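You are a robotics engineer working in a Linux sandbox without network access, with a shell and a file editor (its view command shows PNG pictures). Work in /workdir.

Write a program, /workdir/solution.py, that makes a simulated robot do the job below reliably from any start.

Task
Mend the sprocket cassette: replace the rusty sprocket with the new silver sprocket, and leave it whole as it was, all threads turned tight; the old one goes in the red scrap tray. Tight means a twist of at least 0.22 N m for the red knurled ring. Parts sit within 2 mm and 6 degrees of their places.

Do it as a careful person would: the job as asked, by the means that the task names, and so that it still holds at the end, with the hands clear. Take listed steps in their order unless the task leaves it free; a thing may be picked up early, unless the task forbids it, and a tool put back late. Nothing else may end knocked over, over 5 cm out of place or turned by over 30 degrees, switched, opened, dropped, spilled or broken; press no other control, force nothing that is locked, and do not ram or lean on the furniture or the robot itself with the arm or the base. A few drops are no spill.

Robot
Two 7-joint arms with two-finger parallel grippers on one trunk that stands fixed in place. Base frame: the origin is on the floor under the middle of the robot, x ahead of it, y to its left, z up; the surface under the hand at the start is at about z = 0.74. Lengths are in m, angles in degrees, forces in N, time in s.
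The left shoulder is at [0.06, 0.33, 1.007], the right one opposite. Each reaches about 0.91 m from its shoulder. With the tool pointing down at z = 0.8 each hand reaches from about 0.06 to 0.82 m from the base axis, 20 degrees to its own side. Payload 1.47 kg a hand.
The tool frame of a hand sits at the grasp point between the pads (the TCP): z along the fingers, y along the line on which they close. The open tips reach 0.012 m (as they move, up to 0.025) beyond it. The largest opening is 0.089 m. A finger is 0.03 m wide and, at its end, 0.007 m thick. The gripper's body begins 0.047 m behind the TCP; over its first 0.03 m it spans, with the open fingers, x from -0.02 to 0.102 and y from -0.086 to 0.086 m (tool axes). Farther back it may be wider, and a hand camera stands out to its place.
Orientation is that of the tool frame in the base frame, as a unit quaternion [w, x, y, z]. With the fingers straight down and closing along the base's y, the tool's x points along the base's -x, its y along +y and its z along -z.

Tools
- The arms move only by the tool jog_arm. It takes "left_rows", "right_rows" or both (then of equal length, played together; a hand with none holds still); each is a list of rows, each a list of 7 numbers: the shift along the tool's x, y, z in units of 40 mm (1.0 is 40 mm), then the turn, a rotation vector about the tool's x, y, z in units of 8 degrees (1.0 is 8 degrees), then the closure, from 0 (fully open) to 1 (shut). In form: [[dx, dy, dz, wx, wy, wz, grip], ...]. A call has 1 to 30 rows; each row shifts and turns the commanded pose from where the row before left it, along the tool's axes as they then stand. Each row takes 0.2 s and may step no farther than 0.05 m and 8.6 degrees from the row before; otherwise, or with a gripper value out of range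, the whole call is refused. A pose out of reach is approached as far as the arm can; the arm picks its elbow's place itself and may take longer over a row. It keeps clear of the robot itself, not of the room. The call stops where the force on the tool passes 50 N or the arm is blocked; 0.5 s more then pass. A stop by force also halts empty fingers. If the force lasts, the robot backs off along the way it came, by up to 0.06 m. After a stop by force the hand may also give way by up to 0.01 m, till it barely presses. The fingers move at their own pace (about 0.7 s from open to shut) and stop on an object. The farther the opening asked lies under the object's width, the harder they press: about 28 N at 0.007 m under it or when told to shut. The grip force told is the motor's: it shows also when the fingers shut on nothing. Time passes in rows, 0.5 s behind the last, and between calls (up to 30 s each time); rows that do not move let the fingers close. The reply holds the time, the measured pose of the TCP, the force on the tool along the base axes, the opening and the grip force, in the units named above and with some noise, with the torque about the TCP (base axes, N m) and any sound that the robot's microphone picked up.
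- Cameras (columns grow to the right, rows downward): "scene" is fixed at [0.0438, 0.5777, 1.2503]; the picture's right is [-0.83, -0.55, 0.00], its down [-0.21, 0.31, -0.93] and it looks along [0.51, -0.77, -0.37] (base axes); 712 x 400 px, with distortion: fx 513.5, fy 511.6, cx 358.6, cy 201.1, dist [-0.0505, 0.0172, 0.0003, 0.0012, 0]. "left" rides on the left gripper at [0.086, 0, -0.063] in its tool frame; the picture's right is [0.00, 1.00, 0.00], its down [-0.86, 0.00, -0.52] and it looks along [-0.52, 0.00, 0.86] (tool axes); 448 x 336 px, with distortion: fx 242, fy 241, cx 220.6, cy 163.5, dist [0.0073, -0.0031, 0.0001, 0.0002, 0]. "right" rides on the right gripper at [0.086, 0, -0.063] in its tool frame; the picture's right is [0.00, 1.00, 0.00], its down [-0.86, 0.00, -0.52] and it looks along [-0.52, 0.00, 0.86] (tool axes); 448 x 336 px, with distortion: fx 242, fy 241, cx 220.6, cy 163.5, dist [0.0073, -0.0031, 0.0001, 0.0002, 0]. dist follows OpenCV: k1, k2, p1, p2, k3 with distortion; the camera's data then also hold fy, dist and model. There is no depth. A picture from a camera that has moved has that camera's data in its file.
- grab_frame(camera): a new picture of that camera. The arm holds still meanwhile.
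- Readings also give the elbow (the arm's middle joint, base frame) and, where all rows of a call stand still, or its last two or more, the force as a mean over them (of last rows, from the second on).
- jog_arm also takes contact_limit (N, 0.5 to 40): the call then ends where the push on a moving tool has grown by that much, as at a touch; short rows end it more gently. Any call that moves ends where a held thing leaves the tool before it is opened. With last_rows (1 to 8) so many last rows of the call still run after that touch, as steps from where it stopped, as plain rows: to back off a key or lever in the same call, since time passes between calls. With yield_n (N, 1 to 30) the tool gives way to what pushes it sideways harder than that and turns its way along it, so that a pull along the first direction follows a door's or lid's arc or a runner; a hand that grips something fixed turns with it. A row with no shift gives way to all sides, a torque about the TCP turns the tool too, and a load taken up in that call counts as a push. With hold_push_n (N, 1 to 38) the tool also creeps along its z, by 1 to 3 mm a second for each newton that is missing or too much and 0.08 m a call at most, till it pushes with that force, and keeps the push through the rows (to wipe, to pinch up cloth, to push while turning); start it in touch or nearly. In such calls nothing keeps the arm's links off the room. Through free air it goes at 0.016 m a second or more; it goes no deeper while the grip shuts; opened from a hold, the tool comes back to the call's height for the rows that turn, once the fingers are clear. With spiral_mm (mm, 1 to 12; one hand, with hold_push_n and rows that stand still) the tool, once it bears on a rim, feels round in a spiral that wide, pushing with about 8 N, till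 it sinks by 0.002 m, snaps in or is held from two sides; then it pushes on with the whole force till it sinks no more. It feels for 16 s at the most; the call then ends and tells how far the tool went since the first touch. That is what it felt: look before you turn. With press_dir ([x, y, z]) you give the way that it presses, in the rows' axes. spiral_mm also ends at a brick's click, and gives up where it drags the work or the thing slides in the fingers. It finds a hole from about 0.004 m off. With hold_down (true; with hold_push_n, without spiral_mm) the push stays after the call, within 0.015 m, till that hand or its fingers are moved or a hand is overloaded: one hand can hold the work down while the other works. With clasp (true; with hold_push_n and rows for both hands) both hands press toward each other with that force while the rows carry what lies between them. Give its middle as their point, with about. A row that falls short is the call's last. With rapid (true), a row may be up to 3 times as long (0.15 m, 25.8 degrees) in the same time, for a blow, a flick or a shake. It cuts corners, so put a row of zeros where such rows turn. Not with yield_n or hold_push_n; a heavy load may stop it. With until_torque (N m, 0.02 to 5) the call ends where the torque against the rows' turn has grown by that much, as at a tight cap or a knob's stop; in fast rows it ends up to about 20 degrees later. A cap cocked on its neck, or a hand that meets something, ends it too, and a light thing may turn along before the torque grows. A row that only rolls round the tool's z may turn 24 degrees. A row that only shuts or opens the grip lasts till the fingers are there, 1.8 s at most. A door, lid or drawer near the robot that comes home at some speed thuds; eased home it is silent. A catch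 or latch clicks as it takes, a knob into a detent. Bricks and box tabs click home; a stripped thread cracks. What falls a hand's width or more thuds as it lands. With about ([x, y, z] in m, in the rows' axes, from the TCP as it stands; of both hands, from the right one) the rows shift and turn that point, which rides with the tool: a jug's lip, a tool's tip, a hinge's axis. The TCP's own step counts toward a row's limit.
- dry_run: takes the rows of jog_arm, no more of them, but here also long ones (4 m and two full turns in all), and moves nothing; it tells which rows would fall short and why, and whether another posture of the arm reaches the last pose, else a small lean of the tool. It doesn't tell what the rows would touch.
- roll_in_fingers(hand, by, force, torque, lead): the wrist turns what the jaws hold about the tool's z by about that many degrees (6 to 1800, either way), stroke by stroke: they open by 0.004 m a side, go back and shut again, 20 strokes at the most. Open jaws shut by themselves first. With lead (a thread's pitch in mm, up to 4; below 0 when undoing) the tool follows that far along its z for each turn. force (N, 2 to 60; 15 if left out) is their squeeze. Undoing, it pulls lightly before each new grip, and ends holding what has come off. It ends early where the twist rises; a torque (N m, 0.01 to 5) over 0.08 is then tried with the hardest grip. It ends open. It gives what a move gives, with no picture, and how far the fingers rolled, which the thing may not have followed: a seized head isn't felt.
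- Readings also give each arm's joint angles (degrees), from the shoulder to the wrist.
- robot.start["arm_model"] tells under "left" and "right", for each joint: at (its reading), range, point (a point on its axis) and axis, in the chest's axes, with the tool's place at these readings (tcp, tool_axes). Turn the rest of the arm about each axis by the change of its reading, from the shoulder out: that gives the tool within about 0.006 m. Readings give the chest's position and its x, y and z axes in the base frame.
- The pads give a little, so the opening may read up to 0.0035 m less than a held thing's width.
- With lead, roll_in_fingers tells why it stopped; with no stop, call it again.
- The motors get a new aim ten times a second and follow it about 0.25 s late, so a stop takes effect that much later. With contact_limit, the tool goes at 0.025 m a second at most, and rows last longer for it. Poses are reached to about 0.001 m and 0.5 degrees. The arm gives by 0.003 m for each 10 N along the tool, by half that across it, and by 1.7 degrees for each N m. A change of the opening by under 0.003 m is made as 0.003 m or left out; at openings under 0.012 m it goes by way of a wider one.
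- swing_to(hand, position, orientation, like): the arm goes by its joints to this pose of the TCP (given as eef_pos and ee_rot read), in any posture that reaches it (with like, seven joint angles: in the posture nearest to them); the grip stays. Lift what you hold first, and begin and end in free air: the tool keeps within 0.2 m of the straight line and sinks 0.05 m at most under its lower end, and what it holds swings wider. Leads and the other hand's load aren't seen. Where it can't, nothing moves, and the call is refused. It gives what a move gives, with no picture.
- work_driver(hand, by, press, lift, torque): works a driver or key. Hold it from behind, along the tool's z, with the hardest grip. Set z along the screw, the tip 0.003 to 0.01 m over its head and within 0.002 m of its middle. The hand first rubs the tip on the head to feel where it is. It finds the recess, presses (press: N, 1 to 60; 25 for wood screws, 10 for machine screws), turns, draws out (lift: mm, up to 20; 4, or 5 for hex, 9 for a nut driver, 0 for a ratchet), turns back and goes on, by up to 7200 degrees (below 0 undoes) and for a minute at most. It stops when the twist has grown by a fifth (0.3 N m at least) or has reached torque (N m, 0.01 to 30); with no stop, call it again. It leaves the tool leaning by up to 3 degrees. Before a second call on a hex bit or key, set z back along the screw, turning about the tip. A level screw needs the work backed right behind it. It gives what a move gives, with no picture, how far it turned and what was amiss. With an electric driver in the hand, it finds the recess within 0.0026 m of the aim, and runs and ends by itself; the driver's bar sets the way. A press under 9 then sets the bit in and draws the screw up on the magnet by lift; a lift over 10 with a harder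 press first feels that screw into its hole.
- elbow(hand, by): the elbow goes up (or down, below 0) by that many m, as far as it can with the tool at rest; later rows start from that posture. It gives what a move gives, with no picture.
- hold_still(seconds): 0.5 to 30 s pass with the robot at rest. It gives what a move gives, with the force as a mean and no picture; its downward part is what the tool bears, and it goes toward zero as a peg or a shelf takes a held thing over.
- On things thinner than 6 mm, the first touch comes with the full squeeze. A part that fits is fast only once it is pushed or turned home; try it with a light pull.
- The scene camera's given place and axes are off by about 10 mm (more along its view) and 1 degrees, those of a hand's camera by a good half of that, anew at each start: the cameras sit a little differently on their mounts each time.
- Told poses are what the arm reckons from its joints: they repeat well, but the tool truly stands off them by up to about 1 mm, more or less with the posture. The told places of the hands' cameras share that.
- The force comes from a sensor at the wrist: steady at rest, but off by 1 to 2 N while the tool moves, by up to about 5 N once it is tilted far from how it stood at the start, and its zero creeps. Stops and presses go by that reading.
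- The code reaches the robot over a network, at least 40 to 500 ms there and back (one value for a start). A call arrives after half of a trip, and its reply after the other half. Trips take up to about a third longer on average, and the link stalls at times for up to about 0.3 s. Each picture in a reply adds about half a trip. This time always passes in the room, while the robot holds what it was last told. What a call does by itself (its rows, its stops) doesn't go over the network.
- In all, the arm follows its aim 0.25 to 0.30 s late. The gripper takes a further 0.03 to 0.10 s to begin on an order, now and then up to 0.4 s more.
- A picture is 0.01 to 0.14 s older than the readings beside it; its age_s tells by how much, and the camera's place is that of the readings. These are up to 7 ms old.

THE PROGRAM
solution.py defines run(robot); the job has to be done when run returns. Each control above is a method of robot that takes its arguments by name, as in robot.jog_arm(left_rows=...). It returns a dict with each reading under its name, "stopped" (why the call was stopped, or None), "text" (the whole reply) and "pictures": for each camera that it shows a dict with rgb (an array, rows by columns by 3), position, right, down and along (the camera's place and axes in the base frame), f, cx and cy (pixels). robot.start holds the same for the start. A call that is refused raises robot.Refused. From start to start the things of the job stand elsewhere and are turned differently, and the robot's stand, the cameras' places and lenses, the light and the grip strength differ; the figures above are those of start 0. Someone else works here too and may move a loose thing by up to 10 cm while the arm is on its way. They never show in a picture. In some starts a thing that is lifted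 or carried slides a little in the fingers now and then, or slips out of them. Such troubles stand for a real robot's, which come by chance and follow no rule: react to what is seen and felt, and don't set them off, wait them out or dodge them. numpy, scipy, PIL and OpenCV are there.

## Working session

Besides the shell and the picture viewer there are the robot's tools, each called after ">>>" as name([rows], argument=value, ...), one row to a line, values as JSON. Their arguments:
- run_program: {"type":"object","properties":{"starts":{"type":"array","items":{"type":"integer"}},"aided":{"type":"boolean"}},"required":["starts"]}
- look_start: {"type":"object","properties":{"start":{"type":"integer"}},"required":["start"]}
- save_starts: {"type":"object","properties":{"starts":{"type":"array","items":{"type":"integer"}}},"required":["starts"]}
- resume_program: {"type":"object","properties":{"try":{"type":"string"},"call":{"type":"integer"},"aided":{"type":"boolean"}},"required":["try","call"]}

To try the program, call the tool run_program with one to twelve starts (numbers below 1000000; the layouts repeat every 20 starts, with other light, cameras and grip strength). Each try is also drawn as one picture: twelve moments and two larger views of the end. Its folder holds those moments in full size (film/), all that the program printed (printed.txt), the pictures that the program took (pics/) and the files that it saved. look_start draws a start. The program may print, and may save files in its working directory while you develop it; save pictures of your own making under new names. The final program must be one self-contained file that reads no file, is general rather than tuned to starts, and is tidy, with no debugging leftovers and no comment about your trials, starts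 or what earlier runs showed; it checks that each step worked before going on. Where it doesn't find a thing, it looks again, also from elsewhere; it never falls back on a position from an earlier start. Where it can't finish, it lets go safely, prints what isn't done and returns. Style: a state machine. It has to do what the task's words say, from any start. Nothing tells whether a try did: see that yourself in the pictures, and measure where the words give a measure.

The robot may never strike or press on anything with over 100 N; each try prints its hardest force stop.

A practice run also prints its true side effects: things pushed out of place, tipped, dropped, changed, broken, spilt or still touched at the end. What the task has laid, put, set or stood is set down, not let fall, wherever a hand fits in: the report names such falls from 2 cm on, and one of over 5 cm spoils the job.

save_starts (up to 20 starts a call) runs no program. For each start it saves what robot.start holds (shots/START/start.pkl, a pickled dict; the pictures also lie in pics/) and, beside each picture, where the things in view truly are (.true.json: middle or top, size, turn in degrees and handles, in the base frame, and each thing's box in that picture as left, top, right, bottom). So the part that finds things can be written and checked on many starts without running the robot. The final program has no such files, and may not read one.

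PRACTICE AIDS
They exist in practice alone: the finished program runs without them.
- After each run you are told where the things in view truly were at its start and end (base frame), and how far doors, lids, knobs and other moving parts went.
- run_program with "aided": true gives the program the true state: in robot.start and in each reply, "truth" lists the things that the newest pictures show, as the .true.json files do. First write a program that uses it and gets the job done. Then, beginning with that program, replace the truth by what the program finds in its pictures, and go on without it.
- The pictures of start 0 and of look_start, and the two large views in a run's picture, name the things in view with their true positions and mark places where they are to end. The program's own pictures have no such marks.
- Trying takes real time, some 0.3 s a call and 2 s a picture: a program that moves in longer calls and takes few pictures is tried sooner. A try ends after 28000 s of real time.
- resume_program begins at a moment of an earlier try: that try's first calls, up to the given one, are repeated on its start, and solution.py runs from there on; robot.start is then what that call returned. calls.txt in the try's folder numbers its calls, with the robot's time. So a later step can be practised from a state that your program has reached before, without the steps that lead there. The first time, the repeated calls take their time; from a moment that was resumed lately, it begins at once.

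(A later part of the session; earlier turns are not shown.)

```bash
cd /workdir; wc -l dev/*.py solution.py; awk 'length>120' solution.py | head; cat dev/head.py; cat dev/p4_arm.py
```

```text
    86 dev/base.py
    10 dev/build.py
    28 dev/c1.py
    80 dev/dbg.py
    21 dev/drops.py
    22 dev/e1.py
    19 dev/e2.py
    24 dev/e3.py
    16 dev/e4.py
    17 dev/e5.py
    11 dev/e6.py
    16 dev/e7.py
    17 dev/e8.py
    62 dev/head.py
     9 dev/m.py
    16 dev/mont.py
    24 dev/off.py
   131 dev/p1_vision.py
   169 dev/p2_outline.py
   234 dev/p2b_parts.py
    43 dev/p3_find.py
   284 dev/p4_arm.py
   867 dev/p5_job.py
     9 dev/stopfit.py
    23 dev/t1.py
    18 dev/t10.py
    12 dev/t11.py
    32 dev/t2.py
    22 dev/t3.py
    28 dev/t4.py
    32 dev/t5.py
    20 dev/t6.py
    11 dev/t7.py
    30 dev/t8.py
    18 dev/t9.py
    20 dev/vis.py
    11 dev/x1.py
    25 dev/x2.py
     7 dev/x3.py
    25 dev/x4.py
    11 dev/x5.py
    42 dev/x6.py
    14 dev/x7.py
    14 dev/x8.py
  1760 solution.py
  4390 total
"""Mend a sprocket cassette: swap the rusty sprocket for the silver one and screw the ring tight.

One arm works at the hub. It lays the ring and the two small sprockets on bare table, scraps the
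rusty one and builds the stack up again. The other arm helps where something lies out of reach,
and takes over a part that has fallen upside down, to turn it.
Lengths are in m and angles in degrees unless said otherwise.
"""
import copy
import itertools
import math
from collections import Counter
from typing import NamedTuple

import cv2
import numpy as np
from scipy.optimize import least_squares
from scipy.spatial.transform import Rotation

# The robot
TABLE_Z = 0.74
WIDE_OPEN = 0.0889
WRIST_REACH = 0.645
WRIST_ROLL = 135.0          # how far the last joint is used to either side
HAND_CORNERS = np.array([(x, side * y, z) for side in (1, -1)       # of its camera, links and body; tool frame
                         for x, y, z in ((0.102, 0.035, -0.047), (0, 0.075, -0.047), (-0.045, 0.02, -0.08))])
MOUNT_SPREAD = (0.5, 0.5, 0.5, 5, 5, 10)    # how far a hand's camera may sit off: degrees, mm

FORCE = lambda hold, tip: True  #DBG

# The cassette. Heights count from the top of the tight ring.
TABLE = -0.1546
PEG_TOP = TABLE + 0.029     # top of a sprocket that lies on a peg of the board
BOARD = TABLE + 0.012
HUB_RIM = -0.008
RING_FREE = 0.0064          # top of the ring where it rests on the start of its thread
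OVER_AXLE = 0.046           # TCP height at which a held part passes over the axle
HAND_OVER = (0.34, 0.0, 1.03)   # in the base frame: where the hands meet
SWING = 0.1                 # TCP height from which the arm may go by its joints
PITCH = 0.00106
SPLINES = 9
FLATS = 18                  # a sprocket's rim holds best at so many turns of the hand
TIGHT = 0.22                # N m

# Half a tooth, from its middle: share of the pitch, depth under the tip.
NEW_TOOTH = ((0, 0), (0.115, 0), (0.145, 0.0007), (0.235, 0.0035), (0.315, 0.00465), (0.4, 0.0052), (0.5, 0.0055))
WORN_TOOTH = ((0, 0), (0.05, 0), (0.11, 0.0013), (0.19, 0.0033), (0.29, 0.0046), (0.4, 0.0052), (0.5, 0.0055))

# The shares of red, green and blue in the parts' colours.
TINTS = {"grey": (0.346, 0.334, 0.32), "gold": (0.442, 0.36, 0.198), "brown": (0.44, 0.31, 0.25),
         "red": (0.59, 0.22, 0.19)}

TRAY_SIZE = (0.148, 0.118)
TRAY_FLOOR, TRAY_RIM = 0.004, 0.025


class Trouble(Exception):
    """A step did not work."""


class Lost(Trouble):
    """A held part has left the fingers."""


# ---------------------------------------------------------------- an arm

DOWN = np.diag([-1.0, 1.0, -1.0])
STILL = np.zeros(6)
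UPRIGHT = np.zeros(2)
UP = np.array([0.0, 0.0, 1.0])


def tool_axes(yaw, lean=UPRIGHT):
    """The tool pointing down. At yaw 0 it closes along y, with its camera toward the robot."""
    return turn_about([lean[0], lean[1], 0.0]) @ turn_z(yaw) @ DOWN


def yaw_and_lean(axes, near):
    """The reverse of `tool_axes`, with the yaw within half a turn of `near`."""
    hinge = np.cross([0.0, 0.0, -1.0], axes[:, 2])
    sine = np.linalg.norm(hinge)
    lean = hinge / max(sine, 1e-12) * math.degrees(math.atan2(sine, -axes[2, 2]))
    level = turn_about(lean).T @ axes @ DOWN
    return near + wrap(math.degrees(math.atan2(level[1, 0], level[0, 0])) - near), lean[:2]


def fingertips(gap):
    """How far the fingertips reach past the TCP: the fingers swing on 55 mm links."""
    return math.sqrt(0.055 ** 2 - (gap / 2 - 0.009) ** 2) - 0.03


def reach_to(axes, gap, normal):
    """From the TCP to the fingertips: to their middle or, on a slanting face, to the end that meets it first."""
    slant = axes[:, 0] @ normal
    end = -0.009 * np.sign(slant) if abs(slant) > 0.07 else 0.0
    return axes @ [end, 0, fingertips(gap)] - 0.006 * abs(slant) * normal


def along_fingers(distance):
    """Short steps along the tool's z, which end gently at a touch."""
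    count = math.ceil(abs(distance) / 0.002)
    return [[0, 0, distance / count, 0, 0, 0]] * count


class Arm:
    def __init__(self, robot, side):
        self.robot, self.side = robot, side
        self.sign = 1 if side == "left" else -1
        self.shoulder = np.array([0.06, 0.33 * self.sign, 1.007])
        self.opening = WIDE_OPEN
        self.mount = np.zeros(6)    # the camera's error
        self.calibrated = False
        self.wood = None            # the table's tone in this camera
        self.load = None            # the held part
        self.grasp = None           # its pose in the tool frame
        self.depth = 0.0            # how far along the fingers it lay when it was gripped
        self.knocked = False        # whether its last move was stopped
        self.read(robot.start)
        self.aim, self.aim_axes = self.place, self.axes     # the commanded pose

    def read(self, reply):
        def reading(name):
            return np.array(reply[f"{self.side}_{name}"], float)

        self.place, self.joints = reading("eef_pos"), reading("joint angles")
        self.axes = Rotation.from_quat(np.roll(reading("ee_rot"), -1)).as_matrix()
        self.yaw = yaw_and_lean(self.axes, self.easy_yaw(self.place) + self.sign * self.joints[6])[0]
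        self.gap, self.squeeze = float(reading("finger_gap")), float(reading("finger_force"))
        self.torque = reading("torque")
        self.force = reading("ft_force")  #DBG

    def follow(self, reply):
        """Take in the reply to a move, and make sure that the load is still there."""
        self.read(reply)
        log_call(self, reply)  #DBG
        astray = np.linalg.norm(self.aim - self.place) > 0.002 or np.abs(self.aim_axes - self.axes).max() > 0.03
        if reply["stopped"] or astray:
            self.aim, self.aim_axes = self.place, self.axes
        if self.load and self.squeeze < 5:
            raise Lost(f"the {self.load.name} slipped out of the fingers")

    @property
    def lean(self):
        """How the tool is meant to lean: a slight lean is only the arm's give."""
        lean = yaw_and_lean(self.aim_axes, self.yaw)[1]
        return lean if np.linalg.norm(lean) > 4 else UPRIGHT

    def tips(self, gap, normal):
        return reach_to(tool_axes(self.yaw, self.lean), gap, normal)

    # What it can reach

    def bearing(self, place):
        return math.degrees(math.atan2(place[1] - self.shoulder[1], place[0] - self.shoulder[0]))

    def ceiling(self, place, lean=UPRIGHT):
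        """The highest that the TCP gets over a place."""
        outward = turn_z(self.bearing(place))[:, 0]
        wrist = turn_about([*lean, 0.0]) @ (0.247 * UP - 0.076 * outward)
        out = apart(at(place, 0.0) + wrist, self.shoulder)
        return self.shoulder[2] - wrist[2] + math.sqrt(max(WRIST_REACH ** 2 - out ** 2, 0.0))

    def nearest(self, place):
        """The place, drawn toward the shoulder till it is in reach."""
        place = np.array(place, float)
        back = at(self.shoulder - place, 0.0) / apart(self.shoulder, place)
        while self.ceiling(place) < place[2]:
            place += 0.001 * back
        return place

    def easy_yaw(self, place):
        """The yaw at which the last joint stands in its middle."""
        return self.bearing(place) + 180 * self.sign

    def yaw_range(self, place):
        return self.easy_yaw(place) - WRIST_ROLL, self.easy_yaw(place) + WRIST_ROLL

    def in_range(self, place, yaw):
        return float(np.clip(yaw, *self.yaw_range(place)))

    # Moves

    def jog(self, steps, **limits):
        """Play steps of shift (m) and turn (degrees) in the tool's axes. Tells whether it was stopped."""
        closure = min(1.0, max(0.0, 1 - self.opening / WIDE_OPEN))
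        for first in range(0, len(steps), 30):
            batch = np.array(steps[first:first + 30], float)
            rows = [[*row, closure] for row in (batch / [0.04, 0.04, 0.04, 8, 8, 8]).tolist()]
            reply = self.robot.jog_arm(**{f"{self.side}_rows": rows}, **limits)
            for step in batch:
                self.aim, self.aim_axes = self.aim + self.aim_axes @ step[:3], self.aim_axes @ turn_about(step[3:])
            self.follow(reply)
            if reply["stopped"]:
                return True
        return False

    def steps(self, place, yaw, stride, lean=None):
        """Steps along a straight line, which dips where it would leave the arm's reach."""
        from_yaw, from_lean = yaw_and_lean(self.aim_axes, self.yaw)
        turn = 0.0 if yaw is None else yaw - from_yaw
        tip = (self.lean if lean is None else lean) - from_lean
        count = max(1, math.ceil((abs(turn) + np.linalg.norm(tip)) / 8.2))
        while True:
            shares = np.linspace(0, 1, count + 1)
            points = self.aim + shares[:, None] * (place - self.aim)
            points[1:, 2] = [min(point[2], self.ceiling(point) + 0.002) for point in points[1:]]
            if np.linalg.norm(np.diff(points, axis=0), axis=1).max() <= stride or count > 150:
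                break
            count += 1
        axes = [tool_axes(from_yaw + share * turn, from_lean + share * tip) for share in shares]
        return [np.r_[a.T @ (q - p), Rotation.from_matrix(a.T @ b).as_rotvec(degrees=True)]
                for p, q, a, b in zip(points, points[1:], axes, axes[1:])]

    def move(self, place, yaw=None, stride=0.04, settle=1, lean=None):
        """Go on a straight line. After a knock, or leaning where room is scarce, go slowly and stop at a touch."""
        limits = {"contact_limit": 12.0} if self.knocked or self.lean.any() else {}
        self.knocked = stopped = self.jog(self.steps(place, yaw, stride, lean) + [STILL] * settle, **limits)
        over = self.place[2] - min(place[2], self.ceiling(place))
        turned = yaw is None or abs(self.yaw - yaw) < 5
        if stopped or apart(self.place, place) > 0.006 or not -0.02 < over < 0.006 or not turned:
            raise Trouble(f"the {self.side} arm did not get where it was sent")

    def rise(self, z):
        if min(z, self.ceiling(self.place)) > self.place[2] + 0.0015:
            self.move(at(self.aim, z))

    def wound_up(self):
        """On straight lines the elbow drifts aside and the shoulder's joints wind up."""
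        return abs(self.joints[2]) > 25

    def swing(self, place, yaw, z):
        """Rise to z and go by the joints to that height over the place, into the posture with the elbow up."""
        if self.place[2] < z - 0.003:
            self.move(self.nearest(at(self.place, z)))
        place = self.nearest(at(place, max(place[2], z)))
        roll = float(np.clip(yaw - self.easy_yaw(place), -160, 160))
        posture = [-self.sign * self.bearing(place), 0, 0, 120, 0, 80, self.sign * roll]
        try:
            self.swing_to(place, tool_axes(self.easy_yaw(place) + roll), like=posture)
        except self.robot.Refused:
            log("PRINT swing refused", __import__("sys").exc_info()[1])  #DBG
            self.move(place, yaw, lean=UPRIGHT)

    def swing_to(self, place, axes, **posture):
        turn = np.roll(Rotation.from_matrix(axes).as_quat(), 1)
        reply = self.robot.swing_to(hand=self.side, position=place.tolist(), orientation=turn.tolist(), **posture)
        self.aim, self.aim_axes = place, axes
        self.follow(reply)

    def feel(self, distance, limit=4.0):
        """Go along the fingers till something is met. Tells whether something was."""
        return self.jog(along_fingers(distance), contact_limit=limit)

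    def press(self, **search):
        """Push lightly along the fingers, then give way to whatever pushes them sideways."""
        if not self.jog([STILL], hold_push_n=8, **search):
            self.feel(0.002, limit=1.0)

    def twist(self, angle, lift=0.0, stride=23.0, **limits):
        count = max(1, math.ceil(abs(angle) / stride))
        return self.jog([[0, 0, -lift / count, 0, 0, -angle / count]] * count, **limits)

    def turn_tight(self, torque):
        """Turn what is gripped on, and let go of it. Tells whether the wrist has felt that torque."""
        reply = self.robot.roll_in_fingers(hand=self.side, by=90, force=30, torque=torque, lead=1000 * PITCH)
        self.load = None
        self.follow(reply)
        self.opening = self.gap
        return "rose to the torque" in str(reply["stopped"])

    # The fingers

    def open(self, gap=WIDE_OPEN):
        self.load = None
        if gap != self.opening:
            self.opening = gap
            self.jog([STILL])

    def grip(self, part, seen, hold):
        least = 0.006 if hold.aside else hold.width - 0.004     # the wall may be as thin as the collar
        self.open(max(least - 0.008, 0.001))
        if not least < self.gap < hold.width + 0.004 or self.squeeze < 8:
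            self.open(hold.width + 0.012)
            raise Trouble(f"the fingers did not get hold of the {part.name}")
        self.load, self.grasp = part, seen.within(self.place, self.axes)
        self.depth = self.grasp.place[2]

    def held(self):
        """Where the held part is."""
        return self.grasp.carried(self.place, self.axes)

    def touch(self, part, place, yaw=None, slack=0.004, normal=UP):
        """Feel the height of a part's top, expected at `place`, with the fingertips."""
        start = place - self.tips(part.touch_gap, normal) + (slack + 0.002) * normal
        self.rise(start[2])
        self.open(part.touch_gap)
        if not self.lean.any() and (apart(self.place, start) > 0.003 or yaw is not None and abs(yaw - self.yaw) > 3):
            self.move(at(start, self.aim[2]), yaw)
        self.jog(self.steps(start, yaw, 0.005) + along_fingers(2 * slack + 0.005), contact_limit=4.0)
        top = place[2] + (self.place + self.tips(self.gap, normal) - place) @ normal
        log("   touch", part.name, "found-expected", (top - place[2]) * 1000)  #DBG
        self.rise(self.place[2] + 0.002)
        return top

    def take(self, part, seen, hold):
        """From just over a part, put the fingers round it and grip it."""
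        self.open(hold.width + 0.012)
        place, normal = hold.place(seen, tool_axes(self.yaw, self.lean)), seen.axes[:, 2]
        self.jog(self.steps(place - hold.more * normal, None, 0.002), contact_limit=5.0)
        log("   take", hold, "deep", (place - self.place) @ normal * 1000)  #DBG
        if (self.place - place) @ normal > 0.0015:
            raise Trouble(f"the fingers do not get round the {part.name}")
        self.grip(part, seen, hold)

    # The camera

    def look(self, past_load=False):
        reply = self.robot.grab_frame(camera=self.side)
        log_truth(reply)  #DBG
        return self.view(reply["pictures"][self.side], past_load)

    def view(self, picture, past_load=False):
        view = View(picture, self.mount)
        tip = fingertips(self.gap) + 0.0005
        for side in (-1, 1):
            finger = [(x, side * (self.gap / 2 + y), z) for x in (-0.016, 0.016)
                      for y, z in ((-0.0004, tip), (0.009, tip), (-0.0004, -0.03), (0.04, -0.03))]
            view.hide(np.array(finger) @ self.axes.T + self.place, 1 if self.calibrated else 4)
        if past_load and self.load:
            view.hide(self.load.body(self.held().place))
        return view

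    def inspect_load(self, view=None):
        """Measure how the held part sits in the fingers. Tells whether it sits level and at the depth it was taken."""
        if not self.calibrated:
            return False
        part, expected, view = self.load, self.held(), view or self.look()
        seen = part.find(view, expected.place, 0.012, [expected.place[2]], expected, 2.5, 6.0)
        if seen is None:
            log("   in hand", part.name, "NOT SEEN")  #DBG
            return False
        log("   raw z", (seen.place[2] - expected.place[2]) * 1000)  #DBG
        doubt = np.clip(0.8 * (seen.place[2] - expected.place[2]), -0.0008, 0.0008)
        seen = part.orient(view, seen, expected.yaw).at_height(seen.place[2] - doubt, view.eye)
        self.grasp = seen.within(self.place, self.axes)
        log("   in hand", part.name, "offset", self.grasp.place * 1000, "deep", 1000 * (self.depth - self.grasp.place[2]), "moved", (seen.place - expected.place) * 1000, wrap(seen.yaw - expected.yaw), "tilt", seen.tilt, "q", seen.quality, "at", seen.place)  #DBG
        return seen.tilt < 4 and abs(self.grasp.place[2] - self.depth) < 0.0018
```

```bash
cd /workdir; sed -n 1,480p dev/p5_job.py
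```

```text
# ---------------------------------------------------------------- the job

class Repair:
    """A state machine: each state does one step, checks it and returns the next state."""

    def __init__(self, robot):
        self.robot = robot
        self.arms = [Arm(robot, "left"), Arm(robot, "right")]
        self.main = self.arm = None     # the arm that works at the hub; the arm now at work
        self.ring = Ring()
        self.black = Sprocket("black sprocket", "grey", 12, 0.0261, -0.008)
        self.gold = Sprocket("gold sprocket", "gold", 13, 0.0282, -0.013)
        self.rusty = Sprocket("rusty sprocket", "brown", 14, 0.0300, -0.018, WORN_TOOTH)
        self.silver = Sprocket("silver sprocket", "grey", 14, 0.0302, -0.018)
        self.largest = Sprocket("largest sprocket", "grey", 24, 0.0502, -0.0373)
        self.stack = [self.rusty, self.gold, self.black, self.ring]
        self.goal = [self.silver, self.gold, self.black, self.ring]
        self.part = None                # the part that the present step is about
        self.fallen = None              # a part that has slipped out of the fingers
        self.hub, self.top = None, TABLE_Z - TABLE
        self.clues = []                 # (teeth, turn) of the sprockets as they sat on the hub
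        self.tray = None                # its middle and the way of its long side
        self.floor = self.bare = None   # a raster on the table, and which of its cells are bare
        self.bad_spots = []             # places where a part could not be laid down
        self.missed_at = None           # where a part was last missed
        self.bad_ways = []              # bearings from a loose part at which a finger may have had no room
        self.scrapped = self.threaded = self.tight = False
        self.visits = Counter()

    def run(self):
        state = self.choose
        while state:
            log_state(self, state)  #DBG
            try:
                state = state()
            except Lost as trouble:
                print(trouble)
                state = self.note_loss
            except (Trouble, ValueError, self.robot.Refused) as trouble:
                print(trouble)
                state = self.recover
            if state not in (None, self.choose, self.give_up):
                self.visits[state.__name__, self.part] += 1
                if self.visits[state.__name__, self.part] > 12:
                    state = self.give_up

    def attempt(self, state):
        """How often this state has been entered before, for the present part."""
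        return self.visits[state.__name__, self.part] - 1

    def choose(self):
        """Decide from what is where on the next step."""
        if not self.clues:
            return self.find_cassette
        if self.tray is None:
            return self.survey
        wanted = self.goal[len(self.stack)] if self.scrapped and len(self.stack) < len(self.goal) else None
        if self.arm.load:
            self.part = self.arm.load
            if self.part is self.rusty:
                return self.scrap if self.reaches(self.arm, self.tray[0]) else self.lay_down
            if self.part.flipped:
                return self.turn_over
            return self.fit if self.part is wanted and self.arm is self.main else self.lay_down
        if self.fallen:
            self.part = self.fallen
            return self.fetch
        if self.rusty in self.stack:
            self.part = self.stack[-1]
            return self.unscrew if self.part is self.ring else self.pull
        if wanted or not self.scrapped:
            self.part = wanted or self.rusty
            return self.fetch
        self.part = self.ring
        return self.screw_down if not self.threaded else self.tighten if not self.tight else self.finish

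    def recover(self):
        """After a failed step, let go of a part that is still on the hub, and get the hand out of a tight place."""
        arm = self.arm or self.arms[0]
        if arm.load in self.stack:
            arm.open(arm.gap + 0.012)
        if arm.lean.any() or arm.place[2] < self.table + 0.07:
            self.withdraw()
        return self.choose

    # ------------------------------------------------------------ getting about

    @property
    def table(self):
        return self.top + TABLE

    @property
    def high(self):
        return self.top + OVER_AXLE

    @property
    def widest(self):
        """The middle of the largest sprocket."""
        return at(self.hub, self.top + self.largest.seat)

    def reaches(self, arm, place):
        """Whether the arm gets to that place without dipping under the axle's height on the way."""
        return arm.ceiling(place) > self.high - 0.01

    def in_reach(self, place):
        return any(self.reaches(arm, place) for arm in self.arms)

    def other(self, arm):
        return self.arms[arm is self.arms[0]]

    def use(self, arm):
        """Let this arm work, with the other out of the way."""
        if arm is not self.arm:
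            self.stow(self.other(arm))
            self.arm = arm
        return arm

    def stow(self, arm):
        arm.rise(self.high)
        arm.swing(np.array([0.30, 0.40 * arm.sign, 1.12]), 50 * arm.sign, self.top + SWING)

    def travel(self, place, yaw):
        """Go up over the axle's height, across, and down."""
        arm = self.arm
        if not self.reaches(arm, place):
            raise Trouble(f"the place is out of the {arm.side} arm's reach")
        if apart(arm.place, place) > 0.02 or abs(arm.yaw - yaw) > 12:
            arm.rise(self.high)
            if arm.load and arm.wound_up():
                arm.swing(arm.place, arm.yaw, self.top + SWING)
            elif not arm.load and (arm.wound_up() or abs(arm.yaw - yaw) > 100):
                arm.swing(place, yaw, self.top + SWING)
            arm.move(at(place, max(place[2], self.high)), yaw, stride=0.03, lean=UPRIGHT)
        if abs(arm.place[2] - place[2]) > 0.003 or apart(arm.place, place) > 0.003 or abs(arm.yaw - yaw) > 2:
            arm.move(place, yaw, stride=0.03)

    def clearance(self, place, axes):
        """The room between the cassette and the hand that works down at the table."""
        if place[2] > self.widest[2]:
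            return math.inf
        x, y, _ = (self.widest - place) @ axes
        wrist = math.hypot(x, y) - 0.053
        fingers = math.hypot(max(abs(x) - 0.025, 0), max(abs(y) - 0.088, 0))
        camera = math.hypot(max(-x, x - 0.125, 0), max(abs(y) - 0.035, 0))
        return min(wrist, fingers, camera) - self.largest.radius

    def awkwardness(self, place, yaw, lean=UPRIGHT):
        """Low where the hand is clear of the cassette, has its camera on the robot's side and turns little."""
        room = self.clearance(place, tool_axes(yaw, lean))
        return (1000 * max(0, 0.035 - room) + 5000 * max(0, 0.01 - room)
                + 0.03 * abs(wrap(yaw)) + max(0, abs(wrap(yaw)) - 95)
                + (0.04 if self.arm.load else 0.01) * abs(yaw - self.arm.yaw))

    def yaws(self, place):
        low, high = self.arm.yaw_range(place)
        return np.arange(low - 10, high + 10, 2.0)

    def best_yaw(self, place, dislike=lambda yaw: 0):
        return min(self.yaws(place), key=lambda yaw: self.awkwardness(place, yaw) + dislike(yaw))

    def back(self, place, axes):
        """Where the hand stands before it reaches in: back along its fingers or, at the hub, straight above."""
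        return place + (0.05 * UP if place[2] > self.widest[2] else -0.09 * axes[:, 2])

    def withdraw(self):
        """Draw the hand back the way that it has reached in, and set it upright."""
        arm = self.arm
        place = self.back(arm.aim, arm.aim_axes)
        arm.feel(-0.012, limit=15.0)
        arm.move(place, stride=0.02)
        if arm.lean.any():
            arm.move(place, lean=UPRIGHT)

    def best_grip(self, part, crowded):
        """Hold, yaw and lean for a loose part. The hand closes in the part's plane, and may tip about that line."""
        seen, options = part.seen, []
        square = yaw_and_lean(seen.axes @ DOWN, 0.0)[1]
        holds = [part.rim, *part.walls] if apart(seen.place, self.hub) > 0.03 else [part.rim]
        turns = {round(part.grip_yaw(seen.yaw, yaw), 3) for yaw in self.yaws(seen.place)}
        for hold, turn in itertools.product(holds, turns):
            cost = self.unhandy(turn) + 12 * (bool(hold.aside) != bool(seen.tilt))
            for way in hold.ways(turn):
                cost += 100 * max(crowded(way) - 0.015, 0)
                cost += sum(10 * max(math.cos(math.radians(way - bad)), 0) ** 4 for bad in self.bad_ways)
            for tip in np.outer((0, 7) if hold.aside else (0, 7, 11, 15, 20, 25, 32, 40, 50), (1, -1)).flat:
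                yaw, lean = yaw_and_lean(tool_axes(turn, square) @ turn_about([0, tip, 0]), turn)
                lean = lean if np.linalg.norm(lean) > 5 else UPRIGHT
                axes = tool_axes(yaw, lean)
                place = hold.place(seen, axes)
                start = self.back(place, axes)
                if not FORCE(hold, tip): continue  #DBG
                room = min(self.clearance(place, axes), place[2] + min(HAND_CORNERS @ axes[2]) - self.table - 0.015)
                if room > 0 and self.arm.ceiling(start, lean) > start[2] - 0.01:
                    options.append((cost + 2.5 * abs(tip) + self.awkwardness(place, yaw, lean), hold, yaw, lean))
        if not options:
            raise Trouble(f"the hand has no room to get at the {part.name}")
        return min(options, key=lambda option: option[0])[1:]

    def over(self, place):
        """Where the hand stands to look at a loose part: above it, but not against the cassette."""
        out = place[:2] - self.hub
        if place[2] < self.widest[2]:
            out *= max(1.0, 0.115 / np.linalg.norm(out))
        return at(self.hub + out, place[2] + 0.07)

    def lookouts(self, first=None):
        """Views of the table from high up, each from another place."""
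        places = [] if first is None else [(min(first[0] - 0.06, self.hub[0] - 0.1), first[1])]
        places += [self.hub + [-back, aside] for back in (0.15, 0.27, 0.0) for aside in (0, 0.17, -0.17)]
        places += [self.hub + [-0.1, aside * self.arm.sign] for aside in (0.4, 0.6)]
        for x, y in places:
            place = self.arm.nearest((max(x, 0.28), y, self.table + 0.28))
            self.travel(place, self.arm.in_range(place, 0.0))
            yield self.arm.look(past_load=True)

    # ------------------------------------------------------------ finding things

    def first_views(self):
        """What the hands' cameras show at the start; after a failure, new pictures from elsewhere."""
        attempt = self.attempt(self.find_cassette)
        for arm in self.arms:
            if attempt:
                place = (0.25 + 0.08 * (attempt % 3), (0.05 + 0.1 * (attempt % 2)) * arm.sign, self.table + 0.34)
                self.use(arm)
                self.travel(np.array(place), 20 * arm.sign)
                yield arm.look()
            else:
                yield arm.view(self.robot.start["pictures"][arm.side])

    def find_cassette(self):
        """Look for the red ring over a toothed cone, then make sure of it from above."""
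        grid = Grid((0.55, 0.0), 0.45, 0.0015)

        def evidence(view):
            red = cv2.dilate(np.maximum(self.ring.match(view, grid, self.top)[0], 0), np.ones((7, 7)))
            teeth = self.largest.match(view, grid, self.top + self.largest.seat)[0]
            return cv2.dilate(red * (teeth + 0.1), np.ones((11, 11)))

        score = sum(map(evidence, self.first_views()))
        for _ in range(4):
            guess = grid.place(peak(score))
            arm = self.use(min(self.arms, key=lambda a: apart(a.shoulder, guess)))
            place = arm.nearest(at(guess - [0.03, 0], self.table + 0.31))
            self.travel(place, arm.in_range(place, 0.0))
            view = arm.look()
            ring = self.ring.find_roughly(view, guess, self.top)
            if ring and self.largest.under(view, ring):
                log("   guess", guess, "ring", ring.place, ring.quality)  #DBG
                self.hub, self.main = ring.at_height(self.top, view.eye).place[:2], arm
                return self.measure_cassette
            score += evidence(view)
            score[grid.distance(guess) < 0.04] = -np.inf
        raise Trouble("the cassette is not in sight")

    def measure_cassette(self):
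        """Look at the cassette from all round, to place both it and the camera, and feel its height."""
        arm, sightings = self.main, []
        arm.open()
        yaws = np.linspace(*arm.yaw_range(self.hub), 4)[::arm.sign]
        for back, z, yaw in [(0.05, 0.09, yaws[0])] + [(0, 0.04, yaw) for yaw in yaws] + [(0.05, 0.065, yaws[3])]:
            if abs(yaw - arm.yaw) > 45:
                arm.twist(yaw - arm.yaw)
            arm.move(arm.nearest(at(self.hub - [back, 0], self.top + z)), yaw)
            view = arm.look()
            ring = self.ring.find_roughly(view, self.hub, self.top)
            both = ((self.ring, ring), (self.largest, ring and self.largest.under(view, ring)))
            sightings += [(view, part, seen) for part, seen in both if seen]

        def placed(top):
            return calibrate([(view, part, top + part.seat, seen) for view, part, seen in sightings])

        place = at(placed(self.top)[1], self.top)
        self.travel(at(place, self.high), arm.easy_yaw(place))
        top = arm.touch(self.ring, place, slack=0.008)
        arm.rise(self.high)
        if abs(top - self.top) > 0.0075:
            raise Trouble("the ring is not at the height at which it was seen")
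        mount, hub, true = placed(top)
        teeth = self.largest.teeth
        turns = np.radians([seen.yaw for (_, part, _), seen in zip(sightings, true) if part is self.largest])
        if len(turns) < 2:
            raise Trouble("the largest sprocket is not in sight")
        self.hub, self.top, arm.mount, arm.calibrated = hub, top, mount, True
        self.clues.append((teeth, np.degrees(np.angle(np.exp(1j * teeth * turns).sum())) / teeth))
        log("   hub", self.hub * 1000, "top", self.top * 1000, "phase", self.clues[0][1])  #DBG
        return self.choose

    def survey(self):
        """Before anything is taken apart: find the tray, the new sprocket and room to lay things down."""
        self.arm.open()
        tray = None
        for view in self.lookouts():
            self.map_table(view)
            found = find_tray(view, self.hub, self.table)
            if found and (not tray or found[0] > tray[0]):
                tray = found
            self.silver.seen = self.silver.seen or self.find_loose(self.silver, view, self.hub, 0.4)
            if tray and self.silver.seen and len(self.free_spots([self.main])) >= 3:
                self.tray = tray[1:]
                log("   tray", tray, "silver", self.silver.seen.place)  #DBG
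                return self.choose
        raise Trouble("the scrap tray, the silver sprocket or room on the table is not in sight")

    def find_loose(self, part, view, around, within, least=0.5):
        """A sighting of a part that lies on the table, on the board, on one of its pegs or aslant."""
        heights = [self.table + part.height, self.top + BOARD + part.height, self.top + PEG_TOP]
        if part.seen:
            heights = [part.seen.place[2]] + [z for z in heights if abs(z - part.seen.place[2]) > 0.005]
        elif part is self.silver:
            heights.reverse()
        tries = [([z], None, 2.0, 3.0, 0.0) for z in heights]
        tries.append(([part.seen.place[2] if part.seen else self.table + 0.014], part.seen, 6.0, 15.0, 0.15))
        found, best = None, least
        for *how, doubt in tries:
            seen = part.find(view, around, within, *how)
            if seen and seen.quality - doubt > best and self.in_reach(seen.place):
                found, best = seen, seen.quality - doubt
            if best > 0.7:
                break
        return found

    def map_table(self, view):
        if self.bare is None:
            self.floor = Grid(self.hub - [0.1, 0], 0.4, 0.004)
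            self.bare = np.zeros(self.floor.x.shape, bool)
        bare, _, self.arm.wood = bare_table(view, self.floor, self.table, self.arm.wood)
        self.bare |= bare

    def lying(self):
        """Where loose parts are known to lie."""
        return [part.seen.place for part in self.goal + [self.rusty] if part.seen]

    def free_spots(self, arms):
        """Places on bare table, in front of the hub and as near to it as the hand has room for."""
        floor = self.floor
        room = cv2.distanceTransform(self.bare.astype(np.uint8), cv2.DIST_L2, 5) * floor.cell
        usable = (room > 0.05) & (floor.distance(self.hub) > 0.15) & (floor.x > 0.27) & (floor.x < self.hub[0])
        for arm in arms:
            usable &= (floor.distance(arm.shoulder) > 0.3) & (floor.distance(arm.shoulder) < 0.67)
        for place in self.lying():
            usable &= floor.distance(place) > 0.09
        for spot in self.bad_spots:
            usable &= floor.distance(spot) > 0.04
        cost, spots = floor.distance(self.hub) + 4 * np.maximum(0.07 - room, 0), []
        while usable.any() and len(spots) < 3:
            spots.append(floor.place(peak(np.where(usable, -cost, -np.inf))))
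            usable &= floor.distance(spots[-1]) > 0.09
        return spots

    def hub_yaw(self):
        """The turn of the splines: of those that the largest sprocket allows, the one that fits the rest."""
        teeth, yaw = self.clues[0]
        return max(yaw + np.arange(teeth) * 360 / teeth,
                   key=lambda turn: sum(math.cos(math.radians(n * (turn - seen))) for n, seen in self.clues))

    def feel_top(self, part, expected=0.0, slack=0.004):
        """How far the top of the stack stands over the seat of this part."""
        arm = self.use(self.main)
        if arm.load:
            arm.open(part.width + 0.012)
        if apart(arm.place, self.hub) > 0.006:
            self.travel(at(self.hub, self.high), arm.in_range(self.hub, arm.yaw))
        return arm.touch(part, at(self.hub, self.top + part.seat + expected), slack=slack) - self.top - part.seat

    # ------------------------------------------------------------ the ring

    def regrip_ring(self, yaw):
        """Let go of the ring, turn the wrist back and grip it again, just over the black sprocket."""
        arm, ring = self.main, self.ring
        arm.open(ring.width + 0.011)
        if abs(yaw - arm.yaw) > 20:
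            arm.twist(yaw - arm.yaw)
        arm.move(at(self.hub, self.top - 0.005 + fingertips(ring.width)), yaw, stride=0.004)
        arm.grip(ring, Sighting(at(self.hub, self.top + RING_FREE), np.eye(3)), ring.rim)

    def unscrew(self):
        """Undo the ring stroke by stroke till it follows a light pull."""
        arm, ring = self.use(self.main), self.ring
        arm.open(ring.width + 0.012)
        self.travel(at(self.hub, self.high), arm.easy_yaw(self.hub))
        risen = self.feel_top(ring, RING_FREE / 2, slack=0.006)
        low, high = arm.yaw_range(self.hub)
        for stroke in range(12):
            self.regrip_ring(low)
            if stroke == 0:
                arm.twist(45, stride=5)
            arm.twist(high - arm.yaw, PITCH * (high - arm.yaw) / 360)
            risen += PITCH * (high - low) / 360
            if risen > RING_FREE - 0.001:
                arm.grasp = Sighting(at(self.hub, self.top + RING_FREE), np.eye(3)).within(arm.place, arm.axes)
                if not arm.feel(-0.012, limit=6.0):
                    self.stack.remove(ring)
                    arm.rise(self.high + 0.005)
                    arm.inspect_load()
                    return self.lay_down
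        arm.open(ring.width + 0.012)
        raise Trouble("the ring does not come off")

    def screw_down(self):
        """Turn the ring on till it meets the sprockets. If it jams or does not catch, take it off again."""
        arm, ring = self.main, self.ring
        over, jams = self.feel_top(ring, RING_FREE / 2, slack=0.006), 0
        low, high = arm.yaw_range(self.hub)
        for stroke in range(14):
            self.regrip_ring(high)
            stopped = arm.twist(low - high, PITCH * (low - high) / 360, until_torque=0.15)
            if stopped or stroke == 2:
                over = self.feel_top(ring, over / 2, slack=over / 2 + 0.003)
                self.threaded = stopped and over < 0.0008
                if self.threaded:
                    return self.choose
                jams += stopped
                if jams > 1 or not stopped and over > RING_FREE - 0.0007:
                    break
        print("the ring does not run down its thread")
        return self.unscrew

    def tighten(self):
        """Turn the ring on till the wrist feels well more than the twist asked for, and feel that it is down."""
        arm, ring = self.main, self.ring
        if self.attempt(self.tighten):
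            self.feel_top(ring)
        self.regrip_ring(arm.easy_yaw(self.hub))
        self.tight = arm.turn_tight(TIGHT * max(1.8 - 0.2 * self.attempt(self.tighten), 1.25))
        if self.feel_top(ring) > 0.0008:
            self.threaded = self.tight = False
        if not self.tight:
            raise Trouble("the ring is not tight yet")
        return self.choose

    # ------------------------------------------------------------ parts off the hub and onto it

    def pull(self):
        """Draw the top sprocket off the hub."""
        arm, part = self.use(self.main), self.part
        near = arm.in_range(self.hub, 0.0) + (25 + 20 * (self.attempt(self.pull) % 4)) * arm.sign
        self.travel(at(self.hub, self.high), part.grip_yaw(self.hub_yaw(), near))
        over = self.feel_top(part)
        if not -0.002 < over < 0.004:
            return self.note_loss
        self.grip_top(part, over)
        if len(self.stack) > 1 and self.clings(part):
            self.lower(part, self.top + part.seat)
            raise Trouble(f"the {self.stack[-2].name} clings to the {part.name}")
        self.lift_off(part)
        view = arm.look()
        if arm.inspect_load(view) and part.home_yaw is None:
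            part.home_yaw = arm.held().yaw
            self.clues += [(part.teeth, part.home_yaw), (SPLINES, part.home_yaw)]
            log("   hub yaw", self.hub_yaw())  #DBG
        view.hide(circle(part.radius - 0.001, -0.001) + arm.held().place)
        if self.stack and not self.seen_seated(self.stack[-1], view):
            self.stack.append(part)
            for _ in self.stack:
                if self.lower(part, self.top + part.seat):
                    break
            raise Trouble(f"the {self.stack[-2].name} has come off with the {part.name}")
        return self.choose

    def seen_seated(self, part, view):
        seat = Sighting(at(self.hub, self.top + part.seat), np.eye(3))
        return part.coloured(view, seat) or part.find(view, self.hub, 0.004, [seat.place[2]]) is not None

    def grip_top(self, part, over):
        top = at(self.hub, self.top + part.seat + over)
        self.main.take(part, Sighting(top, turn_z(self.seat_yaw(part))), part.rim)

    def draw_up(self, part, top):
        """Draw the gripped part up the splines till its top is that high. Where it snags, the hand gives way."""
        arm = self.main
        if all(arm.feel(min(arm.held().place[2] - top, -0.002), limit=15.0) for _ in range(4)):
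            raise Trouble(f"the {part.name} sticks on the hub")

    def clings(self, part):
        """Twist the gripped sprocket where it is off the splines and the next one is not, which parts the two.

        Tells whether they cling together all the same: the wrist then feels the splines.
        """
        arm = self.main
```

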